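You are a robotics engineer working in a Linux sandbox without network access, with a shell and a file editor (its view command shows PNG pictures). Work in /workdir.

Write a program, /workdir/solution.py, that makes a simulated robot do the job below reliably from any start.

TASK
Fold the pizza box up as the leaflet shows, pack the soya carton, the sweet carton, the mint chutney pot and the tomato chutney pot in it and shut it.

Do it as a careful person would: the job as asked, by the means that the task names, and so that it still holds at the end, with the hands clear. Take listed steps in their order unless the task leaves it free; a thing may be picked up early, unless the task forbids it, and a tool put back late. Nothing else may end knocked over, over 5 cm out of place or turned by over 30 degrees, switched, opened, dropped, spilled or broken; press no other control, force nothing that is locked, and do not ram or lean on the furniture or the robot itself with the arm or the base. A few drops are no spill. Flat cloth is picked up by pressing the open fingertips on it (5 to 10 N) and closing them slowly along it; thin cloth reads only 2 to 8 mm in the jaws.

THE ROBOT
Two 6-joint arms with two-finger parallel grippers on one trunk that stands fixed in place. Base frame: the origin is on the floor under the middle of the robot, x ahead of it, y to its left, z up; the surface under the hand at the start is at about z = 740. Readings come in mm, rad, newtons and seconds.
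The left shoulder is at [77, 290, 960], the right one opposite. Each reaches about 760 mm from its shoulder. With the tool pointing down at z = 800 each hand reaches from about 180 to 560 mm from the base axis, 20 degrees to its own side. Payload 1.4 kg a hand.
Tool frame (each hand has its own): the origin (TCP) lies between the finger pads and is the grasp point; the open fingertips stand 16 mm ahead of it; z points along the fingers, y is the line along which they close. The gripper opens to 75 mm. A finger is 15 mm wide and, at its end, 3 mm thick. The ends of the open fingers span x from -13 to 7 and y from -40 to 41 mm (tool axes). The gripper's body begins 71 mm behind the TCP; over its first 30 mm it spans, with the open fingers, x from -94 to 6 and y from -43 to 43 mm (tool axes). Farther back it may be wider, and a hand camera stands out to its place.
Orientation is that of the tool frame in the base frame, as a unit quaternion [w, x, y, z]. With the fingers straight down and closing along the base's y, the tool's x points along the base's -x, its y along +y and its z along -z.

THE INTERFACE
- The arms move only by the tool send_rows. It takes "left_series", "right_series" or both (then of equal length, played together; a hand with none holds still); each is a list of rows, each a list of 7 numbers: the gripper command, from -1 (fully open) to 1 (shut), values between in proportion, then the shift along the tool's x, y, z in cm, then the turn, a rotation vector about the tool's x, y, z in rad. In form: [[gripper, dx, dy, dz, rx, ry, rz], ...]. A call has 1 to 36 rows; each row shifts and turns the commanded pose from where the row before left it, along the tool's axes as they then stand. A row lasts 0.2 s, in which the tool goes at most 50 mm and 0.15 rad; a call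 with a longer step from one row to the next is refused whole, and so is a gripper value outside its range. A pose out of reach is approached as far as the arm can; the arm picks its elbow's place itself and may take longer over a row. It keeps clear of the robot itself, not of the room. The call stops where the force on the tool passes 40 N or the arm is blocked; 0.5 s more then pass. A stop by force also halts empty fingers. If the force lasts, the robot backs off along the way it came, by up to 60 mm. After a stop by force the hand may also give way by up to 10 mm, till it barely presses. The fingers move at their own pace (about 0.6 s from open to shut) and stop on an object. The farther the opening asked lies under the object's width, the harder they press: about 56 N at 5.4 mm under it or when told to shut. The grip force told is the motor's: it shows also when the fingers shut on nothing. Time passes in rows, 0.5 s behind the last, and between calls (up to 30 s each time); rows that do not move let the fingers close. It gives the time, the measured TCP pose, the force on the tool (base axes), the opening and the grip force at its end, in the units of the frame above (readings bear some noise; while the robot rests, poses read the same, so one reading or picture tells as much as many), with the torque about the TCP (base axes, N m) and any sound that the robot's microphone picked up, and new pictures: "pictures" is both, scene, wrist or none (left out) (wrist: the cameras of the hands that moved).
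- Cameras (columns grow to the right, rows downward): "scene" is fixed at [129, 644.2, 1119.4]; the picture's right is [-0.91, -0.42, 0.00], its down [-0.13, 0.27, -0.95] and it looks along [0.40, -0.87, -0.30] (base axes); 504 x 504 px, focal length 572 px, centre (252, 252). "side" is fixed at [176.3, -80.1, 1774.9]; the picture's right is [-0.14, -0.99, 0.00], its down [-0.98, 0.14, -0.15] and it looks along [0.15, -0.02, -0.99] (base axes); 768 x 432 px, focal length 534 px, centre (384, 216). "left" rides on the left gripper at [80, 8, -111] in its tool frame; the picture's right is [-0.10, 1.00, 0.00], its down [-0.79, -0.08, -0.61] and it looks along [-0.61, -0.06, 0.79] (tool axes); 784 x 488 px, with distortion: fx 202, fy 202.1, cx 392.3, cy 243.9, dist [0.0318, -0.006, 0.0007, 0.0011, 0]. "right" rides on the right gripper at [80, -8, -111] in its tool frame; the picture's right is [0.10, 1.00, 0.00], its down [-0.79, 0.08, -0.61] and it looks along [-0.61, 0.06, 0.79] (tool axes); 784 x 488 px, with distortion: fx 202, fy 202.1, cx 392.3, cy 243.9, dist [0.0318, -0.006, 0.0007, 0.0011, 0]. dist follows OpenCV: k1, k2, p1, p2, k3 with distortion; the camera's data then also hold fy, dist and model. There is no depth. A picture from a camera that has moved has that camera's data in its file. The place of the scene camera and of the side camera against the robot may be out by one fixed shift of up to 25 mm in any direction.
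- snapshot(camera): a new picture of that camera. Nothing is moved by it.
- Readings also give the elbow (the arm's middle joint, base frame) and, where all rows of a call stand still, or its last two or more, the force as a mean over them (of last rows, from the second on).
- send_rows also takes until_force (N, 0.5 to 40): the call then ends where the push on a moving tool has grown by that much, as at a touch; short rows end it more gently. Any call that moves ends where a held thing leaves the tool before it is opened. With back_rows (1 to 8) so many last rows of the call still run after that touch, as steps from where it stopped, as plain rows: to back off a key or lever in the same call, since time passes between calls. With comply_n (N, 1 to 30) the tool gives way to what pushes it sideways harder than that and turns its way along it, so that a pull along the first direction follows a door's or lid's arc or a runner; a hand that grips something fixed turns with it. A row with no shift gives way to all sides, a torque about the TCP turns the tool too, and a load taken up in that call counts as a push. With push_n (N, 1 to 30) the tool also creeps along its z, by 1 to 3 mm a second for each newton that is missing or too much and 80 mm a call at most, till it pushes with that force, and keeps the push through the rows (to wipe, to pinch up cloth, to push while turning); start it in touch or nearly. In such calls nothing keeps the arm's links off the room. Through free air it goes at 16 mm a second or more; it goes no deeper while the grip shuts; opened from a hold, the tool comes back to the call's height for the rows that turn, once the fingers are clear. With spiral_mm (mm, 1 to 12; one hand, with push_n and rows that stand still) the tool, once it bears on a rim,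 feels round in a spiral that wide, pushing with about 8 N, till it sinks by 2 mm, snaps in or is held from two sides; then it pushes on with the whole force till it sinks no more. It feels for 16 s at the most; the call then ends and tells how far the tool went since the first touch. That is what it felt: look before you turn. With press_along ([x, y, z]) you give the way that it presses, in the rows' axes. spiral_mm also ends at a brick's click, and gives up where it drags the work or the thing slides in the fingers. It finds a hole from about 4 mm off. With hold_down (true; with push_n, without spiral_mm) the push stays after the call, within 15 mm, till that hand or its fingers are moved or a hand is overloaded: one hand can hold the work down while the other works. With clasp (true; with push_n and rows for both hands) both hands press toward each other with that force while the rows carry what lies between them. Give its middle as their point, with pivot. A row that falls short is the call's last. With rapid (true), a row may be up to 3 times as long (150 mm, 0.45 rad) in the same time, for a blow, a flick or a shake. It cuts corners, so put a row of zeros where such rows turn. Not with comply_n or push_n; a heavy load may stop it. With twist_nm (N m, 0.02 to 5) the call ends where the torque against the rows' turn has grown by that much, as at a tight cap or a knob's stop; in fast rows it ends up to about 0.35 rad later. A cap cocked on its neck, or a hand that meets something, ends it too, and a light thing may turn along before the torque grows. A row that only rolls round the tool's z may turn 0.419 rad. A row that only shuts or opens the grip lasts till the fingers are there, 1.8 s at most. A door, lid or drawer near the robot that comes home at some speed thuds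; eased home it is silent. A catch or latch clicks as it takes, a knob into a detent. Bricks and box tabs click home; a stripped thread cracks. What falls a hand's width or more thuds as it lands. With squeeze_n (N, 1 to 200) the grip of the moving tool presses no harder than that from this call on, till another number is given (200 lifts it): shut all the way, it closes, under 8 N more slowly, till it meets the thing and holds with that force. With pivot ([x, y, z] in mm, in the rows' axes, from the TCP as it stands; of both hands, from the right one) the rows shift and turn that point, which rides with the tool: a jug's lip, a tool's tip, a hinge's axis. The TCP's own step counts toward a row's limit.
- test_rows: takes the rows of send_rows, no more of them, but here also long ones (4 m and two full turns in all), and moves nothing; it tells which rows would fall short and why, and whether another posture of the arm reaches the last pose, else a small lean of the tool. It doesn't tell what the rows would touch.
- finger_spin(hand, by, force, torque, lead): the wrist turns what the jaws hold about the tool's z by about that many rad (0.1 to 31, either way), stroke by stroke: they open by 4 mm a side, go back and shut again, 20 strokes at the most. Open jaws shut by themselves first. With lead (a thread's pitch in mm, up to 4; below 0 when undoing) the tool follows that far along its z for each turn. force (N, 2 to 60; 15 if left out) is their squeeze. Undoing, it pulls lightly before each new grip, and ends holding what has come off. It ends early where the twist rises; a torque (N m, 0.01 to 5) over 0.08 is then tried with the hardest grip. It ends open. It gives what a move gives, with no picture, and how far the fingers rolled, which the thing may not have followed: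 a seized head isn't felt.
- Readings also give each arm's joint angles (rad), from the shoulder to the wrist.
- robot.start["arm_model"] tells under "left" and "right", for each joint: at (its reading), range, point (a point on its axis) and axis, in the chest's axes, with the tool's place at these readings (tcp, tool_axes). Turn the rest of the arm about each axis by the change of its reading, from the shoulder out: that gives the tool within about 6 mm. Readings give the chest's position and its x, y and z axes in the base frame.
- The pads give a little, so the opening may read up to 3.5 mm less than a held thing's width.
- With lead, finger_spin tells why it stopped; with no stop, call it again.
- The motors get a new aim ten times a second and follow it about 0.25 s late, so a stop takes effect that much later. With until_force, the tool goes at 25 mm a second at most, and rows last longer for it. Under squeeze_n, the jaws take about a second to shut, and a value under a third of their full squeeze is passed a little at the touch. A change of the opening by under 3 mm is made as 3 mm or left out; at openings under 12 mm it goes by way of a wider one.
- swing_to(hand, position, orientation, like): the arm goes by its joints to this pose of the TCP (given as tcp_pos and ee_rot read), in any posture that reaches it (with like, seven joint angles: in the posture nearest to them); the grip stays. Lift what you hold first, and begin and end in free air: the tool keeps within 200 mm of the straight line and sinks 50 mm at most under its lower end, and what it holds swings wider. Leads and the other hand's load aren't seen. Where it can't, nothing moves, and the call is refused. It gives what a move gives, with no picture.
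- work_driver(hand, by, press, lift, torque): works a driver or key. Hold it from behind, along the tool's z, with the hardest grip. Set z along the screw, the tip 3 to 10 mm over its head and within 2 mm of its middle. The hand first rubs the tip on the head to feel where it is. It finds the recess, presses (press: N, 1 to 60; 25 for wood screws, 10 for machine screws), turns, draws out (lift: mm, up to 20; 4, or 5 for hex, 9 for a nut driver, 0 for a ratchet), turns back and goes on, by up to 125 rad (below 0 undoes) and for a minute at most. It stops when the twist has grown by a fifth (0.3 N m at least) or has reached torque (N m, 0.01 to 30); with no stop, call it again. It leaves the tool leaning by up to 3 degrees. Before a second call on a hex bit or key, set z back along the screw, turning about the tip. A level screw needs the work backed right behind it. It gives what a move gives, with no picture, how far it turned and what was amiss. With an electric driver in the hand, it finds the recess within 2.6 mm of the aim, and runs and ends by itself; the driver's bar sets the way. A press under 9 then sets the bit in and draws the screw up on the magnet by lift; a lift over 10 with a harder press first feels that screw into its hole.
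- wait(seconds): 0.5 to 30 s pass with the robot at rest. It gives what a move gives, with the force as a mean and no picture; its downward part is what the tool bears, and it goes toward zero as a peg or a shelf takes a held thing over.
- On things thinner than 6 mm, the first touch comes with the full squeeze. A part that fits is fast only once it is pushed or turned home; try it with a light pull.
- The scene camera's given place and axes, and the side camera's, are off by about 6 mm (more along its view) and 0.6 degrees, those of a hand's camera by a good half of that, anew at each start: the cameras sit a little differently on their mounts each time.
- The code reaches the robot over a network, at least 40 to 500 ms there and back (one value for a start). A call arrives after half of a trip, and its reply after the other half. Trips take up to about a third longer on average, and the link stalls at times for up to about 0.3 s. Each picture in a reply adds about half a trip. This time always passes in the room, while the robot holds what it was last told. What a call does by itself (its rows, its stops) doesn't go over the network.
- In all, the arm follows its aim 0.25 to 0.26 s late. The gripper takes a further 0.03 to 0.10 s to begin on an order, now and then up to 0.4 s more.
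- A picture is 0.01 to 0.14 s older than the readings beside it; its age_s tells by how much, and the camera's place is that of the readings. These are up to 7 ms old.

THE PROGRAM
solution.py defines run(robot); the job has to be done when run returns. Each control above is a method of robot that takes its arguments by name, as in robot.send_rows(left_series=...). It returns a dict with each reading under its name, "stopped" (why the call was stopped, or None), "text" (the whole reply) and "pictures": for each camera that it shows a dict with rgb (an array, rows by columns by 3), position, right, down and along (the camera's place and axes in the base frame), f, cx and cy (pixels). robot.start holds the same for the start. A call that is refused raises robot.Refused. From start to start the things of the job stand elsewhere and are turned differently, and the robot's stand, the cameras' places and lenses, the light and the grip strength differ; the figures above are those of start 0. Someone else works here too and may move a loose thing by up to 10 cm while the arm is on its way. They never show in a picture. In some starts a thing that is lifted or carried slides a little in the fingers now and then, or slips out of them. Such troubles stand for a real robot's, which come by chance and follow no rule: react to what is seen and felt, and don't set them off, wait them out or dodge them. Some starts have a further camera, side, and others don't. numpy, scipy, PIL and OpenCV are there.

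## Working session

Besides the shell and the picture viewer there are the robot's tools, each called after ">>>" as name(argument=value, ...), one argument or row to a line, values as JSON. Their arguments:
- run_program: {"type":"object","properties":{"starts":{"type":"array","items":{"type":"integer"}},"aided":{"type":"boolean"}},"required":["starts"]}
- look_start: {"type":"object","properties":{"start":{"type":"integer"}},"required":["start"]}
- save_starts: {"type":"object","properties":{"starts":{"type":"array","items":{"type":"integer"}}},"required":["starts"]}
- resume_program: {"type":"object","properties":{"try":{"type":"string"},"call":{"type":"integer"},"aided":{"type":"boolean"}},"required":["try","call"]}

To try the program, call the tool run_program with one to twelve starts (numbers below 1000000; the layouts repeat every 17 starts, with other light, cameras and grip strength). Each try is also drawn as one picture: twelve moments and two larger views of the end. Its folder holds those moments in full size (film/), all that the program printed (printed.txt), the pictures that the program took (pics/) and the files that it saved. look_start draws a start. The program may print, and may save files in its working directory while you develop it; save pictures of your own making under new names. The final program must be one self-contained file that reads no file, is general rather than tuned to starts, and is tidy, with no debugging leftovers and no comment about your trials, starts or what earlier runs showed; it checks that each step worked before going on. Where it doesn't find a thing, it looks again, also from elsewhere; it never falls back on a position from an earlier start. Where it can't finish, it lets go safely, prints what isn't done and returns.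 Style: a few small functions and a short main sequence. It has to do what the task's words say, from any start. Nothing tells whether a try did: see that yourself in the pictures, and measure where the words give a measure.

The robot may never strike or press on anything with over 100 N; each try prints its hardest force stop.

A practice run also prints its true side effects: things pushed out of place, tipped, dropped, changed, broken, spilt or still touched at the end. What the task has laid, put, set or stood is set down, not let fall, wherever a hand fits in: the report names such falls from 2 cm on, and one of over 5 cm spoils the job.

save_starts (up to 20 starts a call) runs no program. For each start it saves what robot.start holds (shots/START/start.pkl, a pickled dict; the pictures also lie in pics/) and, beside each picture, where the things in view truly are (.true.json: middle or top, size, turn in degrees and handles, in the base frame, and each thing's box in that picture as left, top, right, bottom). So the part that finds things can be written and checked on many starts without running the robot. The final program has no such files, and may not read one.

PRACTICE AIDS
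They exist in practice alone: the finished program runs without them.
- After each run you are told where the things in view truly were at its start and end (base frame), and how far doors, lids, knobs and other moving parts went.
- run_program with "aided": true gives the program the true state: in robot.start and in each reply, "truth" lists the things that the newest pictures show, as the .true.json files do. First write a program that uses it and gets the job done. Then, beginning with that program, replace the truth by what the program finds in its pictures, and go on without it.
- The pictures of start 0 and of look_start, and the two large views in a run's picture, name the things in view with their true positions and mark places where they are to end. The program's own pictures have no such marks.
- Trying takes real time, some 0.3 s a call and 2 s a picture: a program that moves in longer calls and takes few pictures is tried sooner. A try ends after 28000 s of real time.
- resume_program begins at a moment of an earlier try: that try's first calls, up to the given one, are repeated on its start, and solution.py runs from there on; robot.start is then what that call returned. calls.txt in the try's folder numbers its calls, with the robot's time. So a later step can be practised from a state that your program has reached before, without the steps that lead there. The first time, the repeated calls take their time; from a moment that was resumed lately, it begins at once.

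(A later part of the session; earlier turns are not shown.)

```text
truly, parts that move: pizza box right front ear turns from 90 (shut) to 0 (open) degrees: -0 at the start, -13.9 to 154.6 on the way, 89.6 at the end; pizza box right side turns from 90 (shut) to 0 (open) degrees: 0 at the start, 0 to 141.5 on the way, 89.4 at the end; pizza box front wall turns from 90 (shut) to 0 (open) degrees: -0 at the start, -0 to 90.7 on the way, 89.4 at the end; pizza box wall top turns from 90 (shut) to 0 (open) degrees: -0 at the start, -0 to 97.7 on the way, 89.6 at the end; pizza box inner wall turns from 90 (shut) to 0 (open) degrees: 0 at the start, 0 to 108.9 on the way, 89.6 at the end; pizza box right back ear turns from 90 (shut) to 0 (open) degrees: 0 at the start, -13.8 to 167 on the way, 90 at the end; pizza box back wall turns from 90 (shut) to 0 (open) degrees: -0 at the start, -2 to 90.5 on the way, 90.5 at the end; pizza box left front ear turns from 90 (shut) to 0 (open) degrees: -0 at the start, -12.1 to 172 on the way, 89.6 at the end

start 116: the program ran to its end; ended at 162 s after 62 calls; force stops 0; side effects: none; picture: runs/128_start116/film.png
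truly, at the start (base frame, mm): pizza box middle [427.0, -91.0, 742.0], turned -151.0 degrees; soya carton middle [456.0, 227.0, 764.0], turned -108.0 degrees; pizza box inside top [427.0, -92.0, 743.0], turned -151.0 degrees; sweet carton middle [531.0, 202.0, 760.0], turned -108.0 degrees; mint chutney pot middle [310.0, 275.0, 763.0], turned -108.0 degrees; tomato chutney pot middle [382.0, 252.0, 763.0], turned -108.0 degrees; pizza box right front ear middle [272.0, -43.0, 742.0], turned to 0.0 degrees (shut 90.0, open 0.0); pizza box wall top middle [355.0, 36.0, 742.0], turned to 0.0 degrees (shut 90.0, open 0.0); pizza box front wall middle [369.0, 11.0, 742.0], turned to -0.0 degrees (shut 90.0, open 0.0); pizza box inner wall middle [342.0, 60.0, 742.0], turned to 0.0 degrees (shut 90.0, open 0.0); snack board middle [420.0, 239.0, 744.0], turned -108.0 degrees; pizza box right side middle [329.0, -146.0, 742.0], turned to 0.1 degrees (shut 90.0, open 0.0); pizza box left front ear middle [466.0, 66.0, 742.0], turned to -0.0 degrees (shut 90.0, open 0.0); pizza box left side middle [524.0, -36.0, 742.0], turned to -0.0 degrees (shut 90.0, open 0.0); pizza box right back ear middle [386.0, -247.0, 742.0], turned to -0.0 degrees (shut 90.0, open 0.0); pizza box back wall middle [484.0, -193.0, 742.0], turned to 0.6 degrees (shut 90.0, open 0.0)
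truly, at the end (base frame, mm): pizza box middle [429.0, -99.0, 742.0], turned -151.0 degrees; soya carton middle [456.0, 227.0, 764.0], turned -108.0 degrees; pizza box inside top [430.0, -100.0, 743.0], turned -151.0 degrees; sweet carton middle [531.0, 202.0, 760.0], turned -108.0 degrees; mint chutney pot middle [310.0, 275.0, 763.0], turned -108.0 degrees; tomato chutney pot middle [382.0, 252.0, 763.0], turned -108.0 degrees; pizza box right lid wing middle [452.0, -350.0, 744.0], turned to -0.0 degrees (shut 90.0, open 0.0); pizza box right back ear middle [388.0, -254.0, 742.0], turned to 0.1 degrees (shut 90.0, open 0.0); snack board middle [420.0, 239.0, 744.0], turned -108.0 degrees; pizza box right side middle [332.0, -152.0, 742.0], turned to 0.1 degrees (shut 90.0, open 0.0); pizza box lid middle [540.0, -298.0, 744.0], turned to 0.9 degrees (shut 90.0, open 0.0); pizza box back wall middle [486.0, -201.0, 742.0], turned to 0.6 degrees (shut 90.0, open 0.0); pizza box lid flap middle [591.0, -392.0, 747.0], turned to -0.0 degrees (shut 90.0, open 0.0); pizza box right front ear middle [275.0, -49.0, 742.0], turned to 0.4 degrees (shut 90.0, open 0.0)
truly, parts that move: pizza box right front ear turns from 90 (shut) to 0 (open) degrees: 0 at the start, 0 to 0.4 on the way, 0.4 at the end; pizza box wall top turns from 90 (shut) to 0 (open) degrees: 0 at the start, 0 to 0 on the way, -0 at the end; pizza box front wall turns from 90 (shut) to 0 (open) degrees: -0 at the start, -0 to 0.2 on the way, 0.1 at the end; pizza box inner wall turns from 90 (shut) to 0 (open) degrees: 0 at the start, 0 to 0 on the way, -0 at the end; pizza box right side turns from 90 (shut) to 0 (open) degrees: 0.1 at the start, 0.1 to 0.1 on the way, 0.1 at the end; pizza box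 left front ear turns from 90 (shut) to 0 (open) degrees: -0 at the start, -0 to -0 on the way, 0 at the end; pizza box left side turns from 90 (shut) to 0 (open) degrees: -0 at the start, -0 to 0.1 on the way, 0.1 at the end; pizza box right back ear turns from 90 (shut) to 0 (open) degrees: -0 at the start, -0 to 0.1 on the way, 0.1 at the end
Stopped, because the towel is caught on the blank. Not done: put the towel back; raise the sides; turn the ears in; raise the front wall; roll and lock the front wall; see to the towel; crease the lid's wings and flap; raise the back wall; pack the snacks; shut the lid.

start 117: the program ran to its end; ended at 1279 s after 675 calls; force stops 0; side effects: none; picture: runs/128_start117/film.png
truly, at the start (base frame, mm): pizza box middle [478.0, -81.0, 742.0], turned -168.0 degrees; soya carton middle [466.0, 235.0, 764.0], turned -86.0 degrees; pizza box inside top [479.0, -83.0, 743.0], turned -168.0 degrees; sweet carton middle [545.0, 240.0, 760.0], turned -86.0 degrees; mint chutney pot middle [314.0, 224.0, 763.0], turned -86.0 degrees; tomato chutney pot middle [389.0, 229.0, 763.0], turned -86.0 degrees; pizza box right front ear middle [345.0, 11.0, 742.0], turned to 0.0 degrees (shut 90.0, open 0.0); pizza box right side middle [369.0, -104.0, 742.0], turned to 0.1 degrees (shut 90.0, open 0.0); pizza box right back ear middle [393.0, -218.0, 742.0], turned to -0.0 degrees (shut 90.0, open 0.0); pizza box front wall middle [454.0, 33.0, 742.0], turned to -0.0 degrees (shut 90.0, open 0.0); pizza box wall top middle [448.0, 61.0, 742.0], turned to -0.0 degrees (shut 90.0, open 0.0); pizza box inner wall middle [443.0, 88.0, 742.0], turned to -0.0 degrees (shut 90.0, open 0.0); pizza box back wall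 middle [503.0, -195.0, 742.0], turned to 0.1 degrees (shut 90.0, open 0.0); pizza box left front ear middle [563.0, 57.0, 742.0], turned to -0.0 degrees (shut 90.0, open 0.0); pizza box right lid wing middle [427.0, -328.0, 742.0], turned to -0.0 degrees (shut 90.0, open 0.0); pizza box left side middle [588.0, -58.0, 742.0], turned to -0.0 degrees (shut 90.0, open 0.0)
truly, at the end (base frame, mm): pizza box middle [379.0, -91.0, 741.0], turned -175.0 degrees; soya carton middle [415.0, -75.0, 759.0], turned -85.0 degrees; pizza box inside top [379.0, -92.0, 743.0], turned -175.0 degrees; sweet carton middle [344.0, -102.0, 755.0], turned 6.0 degrees; mint chutney pot middle [338.0, -48.0, 758.0], turned -88.0 degrees; tomato chutney pot middle [367.0, -146.0, 758.0], turned -125.0 degrees; pizza box right back ear middle [329.0, -184.0, 767.0], turned to 89.8 degrees (shut 90.0, open 0.0); pizza box back wall middle [388.0, -182.0, 767.0], turned to 89.7 degrees (shut 90.0, open 0.0); snack board middle [429.0, 232.0, 744.0], turned -86.0 degrees; pizza box left back ear middle [446.0, -173.0, 767.0], turned to 89.8 degrees (shut 90.0, open 0.0); pizza box right lid wing middle [297.0, -101.0, 769.0], turned to 87.9 degrees (shut 90.0, open 0.0); pizza box right side middle [293.0, -99.0, 767.0], turned to 89.5 degrees (shut 90.0, open 0.0); pizza box lid middle [380.0, -96.0, 788.0], turned to 92.5 degrees (shut 90.0, open 0.0); pizza box left lid wing middle [462.0, -85.0, 769.0], turned to 87.9 degrees (shut 90.0, open 0.0); pizza box left side middle [465.0, -82.0, 767.0], turned to 89.5 degrees (shut 90.0, open 0.0)
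truly, parts that move: pizza box right front ear turns from 90 (shut) to 0 (open) degrees: 0 at the start, -8.4 to 159.7 on the way, 89.6 at the end; pizza box right side turns from 90 (shut) to 0 (open) degrees: 0.1 at the start, 0.1 to 139 on the way, 89.5 at the end; pizza box right back ear turns from 90 (shut) to 0 (open) degrees: -0 at the start, -8.3 to 166.5 on the way, 89.8 at the end; pizza box front wall turns from 90 (shut) to 0 (open) degrees: -0 at the start, -0 to 91.2 on the way, 89.4 at the end; pizza box wall top turns from 90 (shut) to 0 (open) degrees: -0 at the start, -0 to 96.8 on the way, 90.5 at the end; pizza box inner wall turns from 90 (shut) to 0 (open) degrees: -0 at the start, -0 to 108.7 on the way, 88.6 at the end; pizza box back wall turns from 90 (shut) to 0 (open) degrees: 0.1 at the start, -0.3 to 89.7 on the way, 89.7 at the end; pizza box left front ear turns from 90 (shut) to 0 (open) degrees: -0 at the start, -15.5 to 172 on the way, 89.6 at the end

start 118: the program ran to its end; ended at 1213 s after 712 calls; force stops 1, the hardest at 40 N; side effects: none; picture: runs/128_start118/film.png
truly, at the start (base frame, mm): pizza box middle [329.0, -75.0, 741.0], turned -177.0 degrees; soya carton middle [413.0, 296.0, 764.0], turned 156.0 degrees; pizza box inside top [330.0, -77.0, 743.0], turned -177.0 degrees; sweet carton middle [381.0, 224.0, 760.0], turned 156.0 degrees; mint chutney pot middle [476.0, 436.0, 763.0], turned 156.0 degrees; tomato chutney pot middle [445.0, 367.0, 763.0], turned 156.0 degrees; pizza box front wall middle [324.0, 42.0, 741.0], turned to -0.0 degrees (shut 90.0, open 0.0); pizza box right front ear middle [213.0, 37.0, 741.0], turned to -0.0 degrees (shut 90.0, open 0.0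); pizza box right side middle [218.0, -80.0, 741.0], turned to 0.0 degrees (shut 90.0, open 0.0); snack board middle [429.0, 331.0, 744.0], turned 156.0 degrees; pizza box wall top middle [323.0, 70.0, 741.0], turned to -0.0 degrees (shut 90.0, open 0.0); pizza box inner wall middle [322.0, 98.0, 741.0], turned to 0.0 degrees (shut 90.0, open 0.0); pizza box left front ear middle [436.0, 47.0, 741.0], turned to -0.0 degrees (shut 90.0, open 0.0); pizza box left side middle [441.0, -70.0, 741.0], turned to 0.0 degrees (shut 90.0, open 0.0); pizza box back wall middle [335.0, -192.0, 741.0], turned to -0.0 degrees (shut 90.0, open 0.0); pizza box right back ear middle [223.0, -196.0, 741.0], turned to 0.0 degrees (shut 90.0, open 0.0)
truly, at the end (base frame, mm): pizza box middle [380.0, -90.0, 741.0], turned -177.0 degrees; soya carton middle [415.0, -77.0, 759.0], turned 93.0 degrees; pizza box inside top [380.0, -92.0, 743.0], turned -177.0 degrees; sweet carton middle [341.0, -99.0, 755.0], turned -177.0 degrees; mint chutney pot middle [343.0, -45.0, 758.0], turned 32.0 degrees; tomato chutney pot middle [366.0, -144.0, 758.0], turned 85.0 degrees; snack board middle [429.0, 331.0, 744.0], turned 156.0 degrees; pizza box right back ear middle [326.0, -182.0, 767.0], turned to 89.4 degrees (shut 90.0, open 0.0); pizza box back wall middle [385.0, -183.0, 767.0], turned to 87.4 degrees (shut 90.0, open 0.0); pizza box left back ear middle [443.0, -175.0, 767.0], turned to 89.4 degrees (shut 90.0, open 0.0); pizza box right lid wing middle [297.0, -99.0, 774.0], turned to 87.9 degrees (shut 90.0, open 0.0); pizza box lid middle [380.0, -98.0, 793.0], turned to 91.5 degrees (shut 90.0, open 0.0); pizza box right side middle [293.0, -95.0, 767.0], turned to 89.4 degrees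 (shut 90.0, open 0.0); pizza box left lid wing middle [463.0, -89.0, 774.0], turned to 87.9 degrees (shut 90.0, open 0.0); pizza box left side middle [466.0, -85.0, 767.0], turned to 89.6 degrees (shut 90.0, open 0.0)
truly, parts that move: pizza box front wall turns from 90 (shut) to 0 (open) degrees: -0 at the start, -0 to 91 on the way, 89.4 at the end; pizza box right front ear turns from 90 (shut) to 0 (open) degrees: -0 at the start, -8.5 to 160.9 on the way, 89.6 at the end; pizza box right side turns from 90 (shut) to 0 (open) degrees: 0 at the start, 0 to 138.8 on the way, 89.4 at the end; pizza box wall top turns from 90 (shut) to 0 (open) degrees: -0 at the start, -0 to 97.5 on the way, 89.2 at the end; pizza box inner wall turns from 90 (shut) to 0 (open) degrees: 0 at the start, 0 to 108.4 on the way, 90 at the end; pizza box left front ear turns from 90 (shut) to 0 (open) degrees: -0 at the start, -16 to 168.9 on the way, 89.6 at the end; pizza box left side turns from 90 (shut) to 0 (open) degrees: 0 at the start, -0.1 to 142.1 on the way, 89.6 at the end; pizza box back wall turns from 90 (shut) to 0 (open) degrees: -0 at the start, -1.2 to 87.4 on the way, 87.4 at the end
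```

View /workdir/runs/128_start110/film.png

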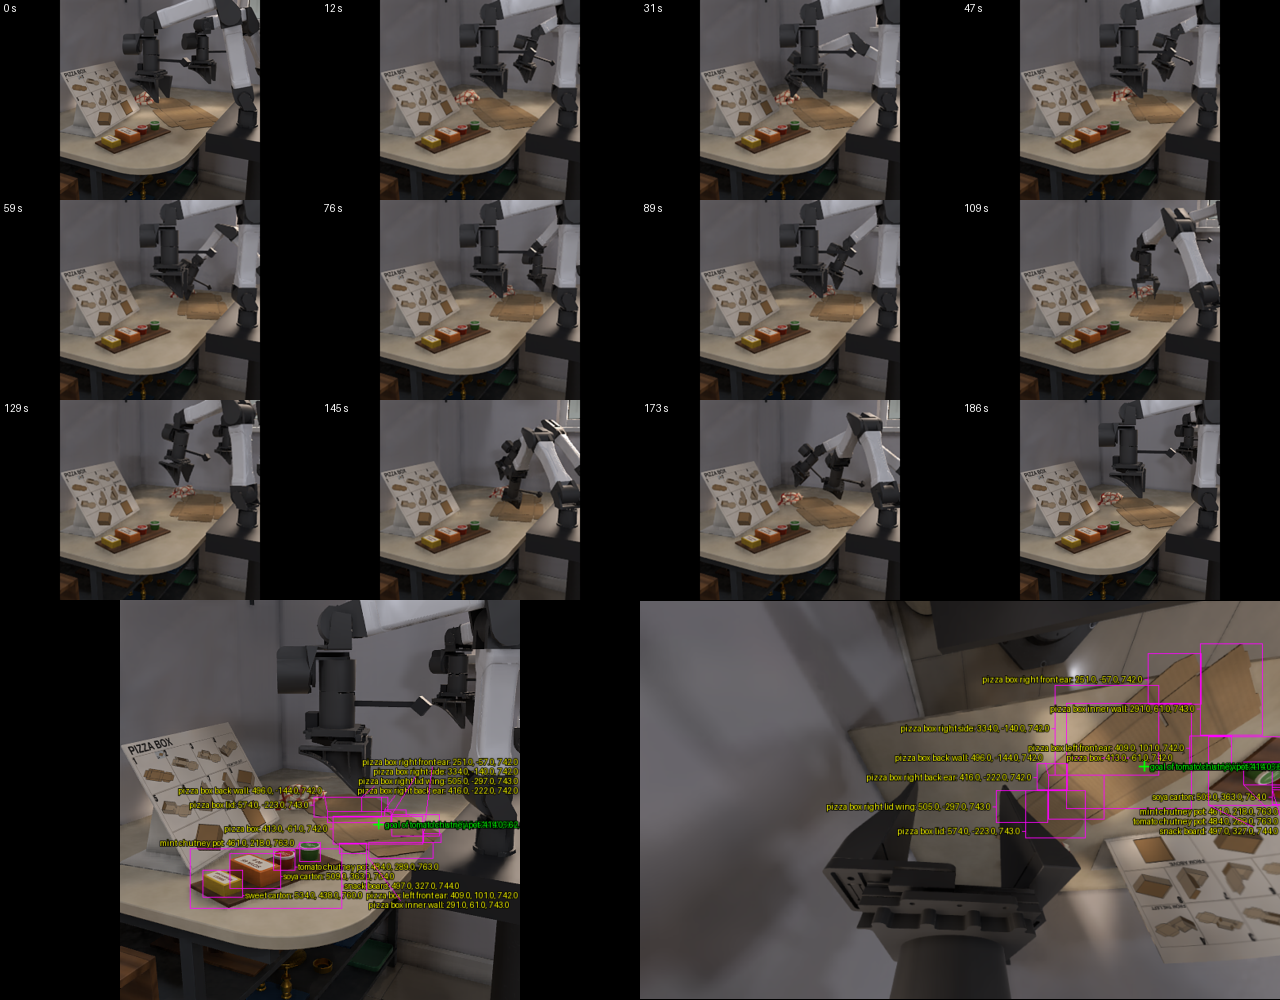

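View /workdir/runs/128_start116/film.png

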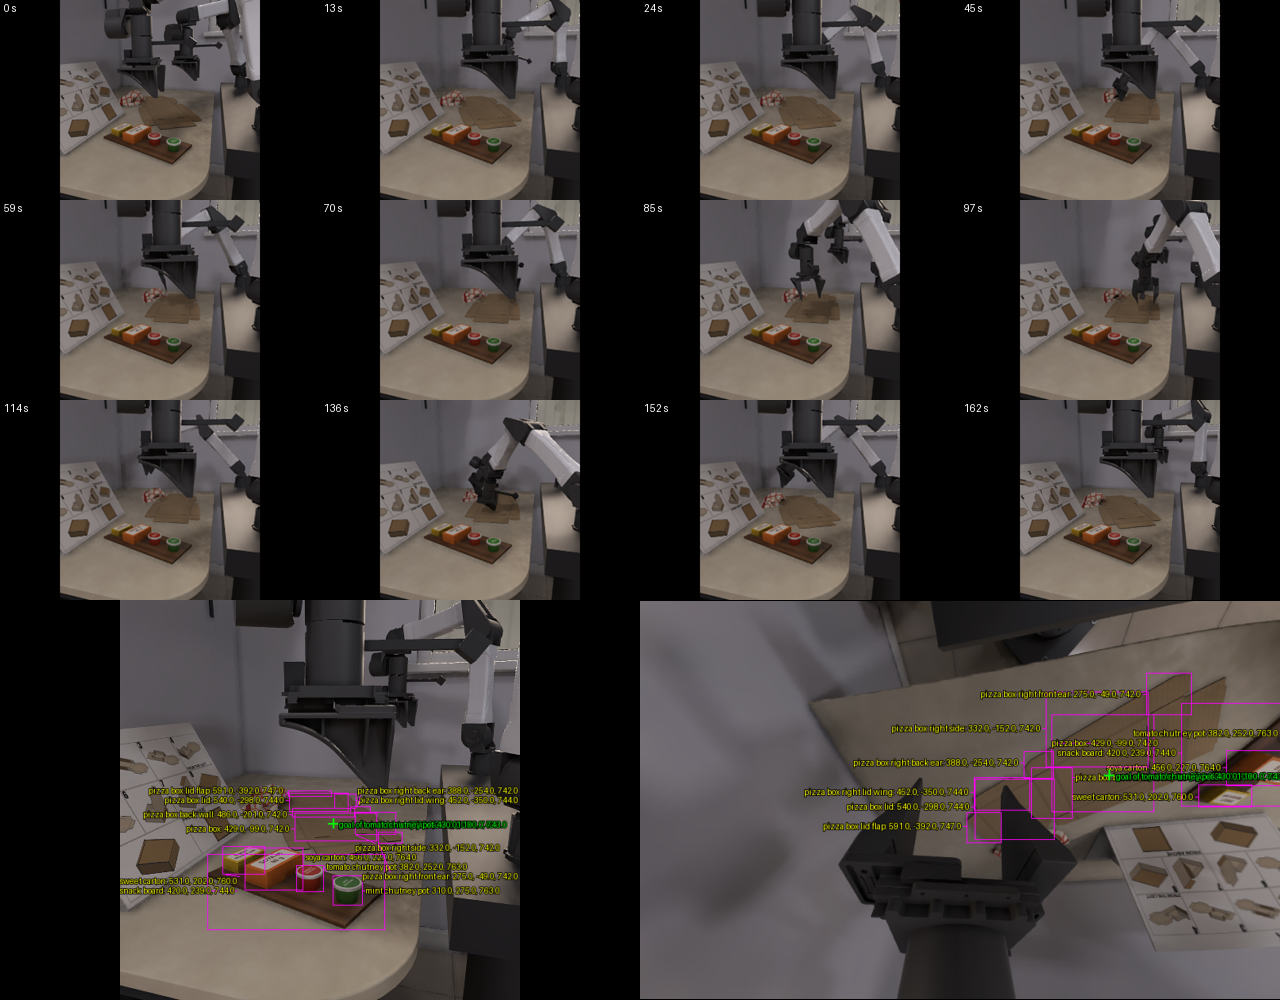

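View /workdir/runs/128_start111/film.png

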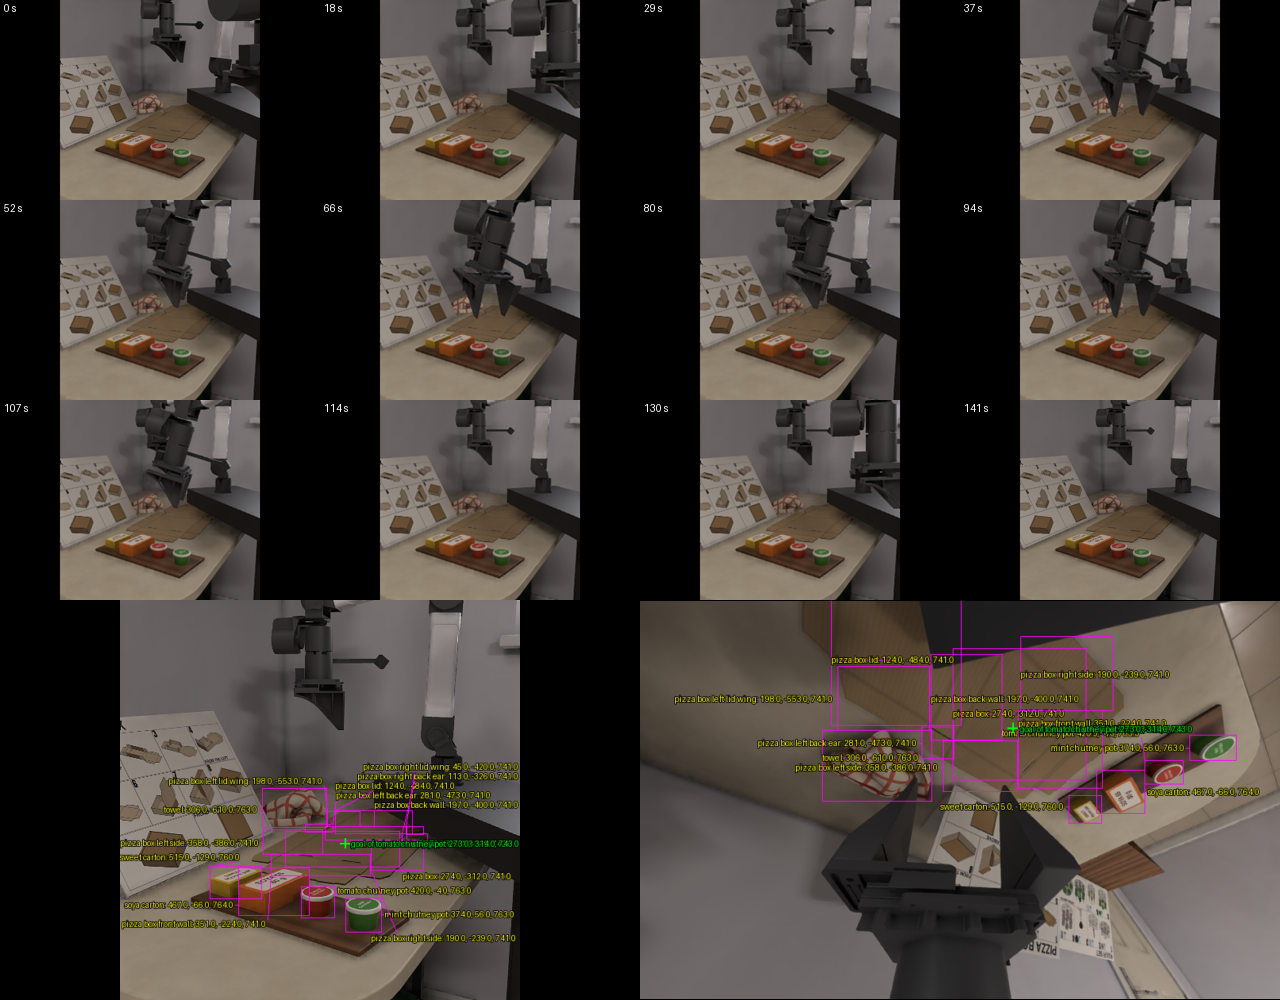

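```bash
cd /workdir; ls runs | grep -E '_start(8|14|25|31|48|110|116|9|111)$' ; ls runs/128_start110 runs/128_start110/pics runs/128_start110/film; ls dev tmp | head -150; cat dev/harness.py
```

```text
075_start8
078_start14
081_start14
081_start8
082_start25
082_start31
083_start31
084_start14
084_start8
085_start14
086_start8
087_start14
088_start14
089_start8
090_start8
091_start14
100_start14
101_start14
102_start8
103_start14
104_start8
105_start8
106_start8
107_start8
108_start8
109_start8
110_start8
116_start48
117_start14
117_start8
121_start14
121_start8
128_start110
128_start111
128_start116
runs/128_start110:
calls.txt
film
film.png
pics
printed.txt
solution.py

runs/128_start110/film:
00_0s.png
01_12s.png
02_31s.png
03_47s.png
04_59s.png
05_76s.png
06_89s.png
07_109s.png
08_129s.png
09_145s.png
10_173s.png
11_186s.png

runs/128_start110/pics:
000_left.json
000_left.png
000_right.json
000_right.png
000_scene.json
000_scene.png
000_side.json
000_side.png
003_left.json
003_left.png
006_right.json
006_right.png
008_right.json
008_right.png
009_right.json
009_right.png
010_right.json
010_right.png
012_right.json
012_right.png
013_right.json
013_right.png
015_right.json
015_right.png
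027_right.json
027_right.png
039_right.json
039_right.png
048_right.json
048_right.png
049_right.json
049_right.png
051_right.json
051_right.png
052_right.json
052_right.png
053_right.json
053_right.png
055_right.json
055_right.png
056_right.json
056_right.png
059_left.json
059_left.png
061_left.json
061_left.png
062_left.json
062_left.png
063_left.json
063_left.png
065_left.json
065_left.png
066_left.json
066_left.png
067_left.json
067_left.png
069_left.json
069_left.png
070_left.json
070_left.png
071_left.json
071_left.png
074_right.json
074_right.png
103_right.json
103_right.png
dev:
all.py
coll.py
e1.py
e2.py
e3.py
e4.py
e5.py
fit0.py
h.py
harness.py
kin.py
lib0.py
peek.py
r83.py
tail.py
vis.py
x.py
x1.py
x2.py
x3.py
x4.py
x5.py
x6.py

tmp:
a.png
a.py
b.png
b.py
berth.py
c.py
c1.py
cal.pkl
cal1.py
cal2.py
catch.py
clean.py
cps.pkl
crop.py
d.py
dry.py
dry_more.py
e.py
e1.py
ed.py
f.py
flex.pkl
ft.py
g.py
geo.py
h.py
h_keep.py
held.pkl
held.py
it1.py
it2.py
it3.py
last.py
lay.py
left.npz
lg.py
lib.py
loc.pkl
loc.py
log.pkl
m0.png
m1.png
mkloc.py
mont.py
mont2.py
mont3.py
new.py
q.py
r.py
r1.py
r2.py
r3.py
r4.py
r5.py
r6.py
reach.py
reach2.py
replay.py
right.npz
s.py
set1.py
set2.py
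set4.py
show.py
snkA.pkl
solution_119.py
solution_120.py
solution_128.py
src_ctx10
src_ctx11
src_ctx12
src_ctx14
src_ctx15
src_ctx16
src_ctx17
src_ctx8
src_ctx9
st1.py
st2.py
st3.py
t1.py
t2.py
t3.py
t4.py
t5.py
t6.py
t7.py
tabs.py
tail.py
top.py
top2.py
try1.py
tw.py
tw2.py
u1.py
v1.py
import pickle
np.set_printoptions(precision=1, suppress=True, linewidth=170)
AB={'right side':'side+','left side':'side-','right front ear':'fe+','left front ear':'fe-','right back ear':'be+','left back ear':'be-','front wall':'front','wall top':'top','inner wall':'inner','back wall':'back','right lid wing':'w+','left lid wing':'w-','lid flap':'flap'}
def who():
    import sys; f=sys._getframe(); o=[]
    while f: o.append(f.f_code.co_name); f=f.f_back
    return [n for n in o if n not in('who','note','f','call','move','follow','send')][:4]
class Spy:
    def __init__(s,robot): s.r=robot; s.start=robot.start; s.Refused=robot.Refused; s.n=0; s.T={}; s.seen={}; s.near=99; s.cps={}; s.log=[]; s.job=None; s.note({k:v for k,v in robot.start.items() if 'hand' not in k})
    def note(s,r):
        for t in r.get('truth') or []: s.T[t['name'].replace('pizza box ','')]=t
        s.log.append(dict(n=s.n,cmd=s.job and {a.hand:(a.command,a.force,a.at,a.slack[0]) for a in(s.job.left,s.job.right)},box=s.job and s.job.world.state[:3].copy(),fn=who(),r={k:v for k,v in r.items() if k not in('pictures','text','arm_model')}))
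        for k,v in r.items():
            if not (k.startswith(('left_','right_','chest','stop')) or 'allow a turn' in k or k in('t','text','truth','pictures','arm_model','taken')): print('  ##',s.n,k,':',str(v)[:160])
        if r.get('stopped'): print('  ## stopped',s.n,r['stopped'][11:90])
    def __getattr__(s,name):
        def f(**k):
            r=getattr(s.r,name)(**k); s.n+=1; s.note(r); return r
        return f
    def news(s):
        o=''
        for n,t in s.T.items():
            if 'now' in t and abs(s.seen.get(n,0)-t['now'])>=.8: s.seen[n]=t['now']; o+=f" {AB.get(n,n)}={t['now']:.0f}"
        b=s.T.get('pizza box')
        if b:
            v=np.r_[b['centre'][:2],b['centre'][2]-741,b['yaw']%360,b['tilt']]
            if abs(v-s.seen.get('box',0)).max()>1.3: s.seen['box']=v; o+=' box(%s)'%','.join('%.0f'%a for a in v)
        if s.near<20: o+=f' near{s.near:.0f}'
        s.near=99; return o
SPY=None
def D(*a,quiet=False):
    if not (quiet and QUIET): print(SPY.n,*[round(float(x),1) if isinstance(x,(float,np.floating)) else x for x in a],SPY.news())
QUIET=True
def check_hands(arm,q):
    o=arm.job.left if arm.hand=='right' else arm.job.right; a,b=arm.pose(q),o.pose(o.meant)
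    if np.linalg.norm(a[0]-b[0])<330:
        d=cKDTree(cloud(o.hand,*b,1-o.jaws/37.5)).query(cloud(arm.hand,*a,1-arm.jaws/37.5),distance_upper_bound=60)[0].min(); SPY.near=min(SPY.near,d)
        if d<5: print(f'  ## hands {d:.0f}',arm.hand,a[0])
def cp(name):
    j=SPY.job; SPY.cps[name]=(SPY.n,pickle.dumps(dict(n=SPY.n,T=SPY.T,seen=SPY.seen,world=j.world.__dict__,snacks={k.name:v for k,v in j.snacks.items()},
        extra={k:v for k,v in j.__dict__.items() if k not in('robot','reply','world','left','right','snacks')},reply={k:v for k,v in j.reply.items() if k.startswith(('left','right'))},arms={a.hand:{k:v for k,v in a.__dict__.items() if k not in('job','world','home')} for a in(j.left,j.right)})))
def truepose(arm):
    W=arm.world; pic=arm.picture(); g=W.camera_at_box(pic,W.state)
    ch,_,sup=match_box(pic,g,np.diag(vec(8,8,8,.04,.04,.04)**2),W.angles,W.doubts,W.card_limit(pic)); pc,C=nudged(g,ch)
    m,M=nudged(pic['mount'],W.state[SLOTS[arm.hand]][-6:]); R=C@M.T; return pc-R@m,R,sum(sup.values())
def peek(cam='side'):
    SPY.snapshot(camera=cam); D('peek')
def run(robot):
    global SPY
    SPY=Spy(robot); st=STATE and min(map(pickle.loads,STATE),key=lambda s:sum(np.abs(vec(*s['reply'][k])-robot.start.get(k,0)).sum() for k in('left_tcp_pos','right_tcp_pos')))
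    if st: SPY.start={**st['reply'],**robot.start}
    j=SPY.job=Job(SPY)
    if st:
        SPY.n=st['n']; SPY.T={**st['T'],**SPY.T}; SPY.seen=st['seen']; j.world.__dict__.update(st['world']); j.__dict__.update(st['extra'])
        j.snacks={k:st['snacks'][k.name] for k in SNACKS if k.name in st.get('snacks',{})}
        for a in(j.left,j.right): a.__dict__.update(st['arms'][a.hand])
    try: experiment(j)
    except Exception:
        import traceback,sys; e=sys.exc_info(); print('EXC',repr(e[1])[:150],[f'{f.name}:{f.lineno}' for f in traceback.extract_tb(e[2])][1:])
    try: D('end t=%.0f'%j.reply.get('t',0)); cp('end'); pickle.dump(SPY.cps,open('cps.pkl','wb')); pickle.dump(SPY.log,open('log.pkl','wb')); pickle.dump(SNK,open('snk.pkl','wb'))
    except Exception as e: print('TAIL',repr(e)[:200])
    print('\n'*3000+' '*3000)
NEW=set()
_spot=spot; SNK=[]
def spot(snack,p,cam,*a):
    if 'kept' not in p and all(s.name in SPY.T for s in SNACKS):
        p['kept']=1; SNK.append(dict(fn=who()[2][:6],n=SPY.n,pic={**{k:v for k,v in p.items() if k not in('rgb','smooth')},'jpg':cv2.imencode('.webp',p['rgb'],[cv2.IMWRITE_WEBP_QUALITY,101])[1]},cam=cam,T=[SPY.T[s.name] for s in SNACKS]))
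    return _spot(snack,p,cam,*a)

def true_item(snack):
    t=SPY.T.get(snack.name)
    return '' if not t else 'T(%.0f,%.0f,%.0f,%.0f t%.0f)'%(*t['centre'][:2],t['foot_top_z'][1],t['yaw']%180,t['tilt'])
```

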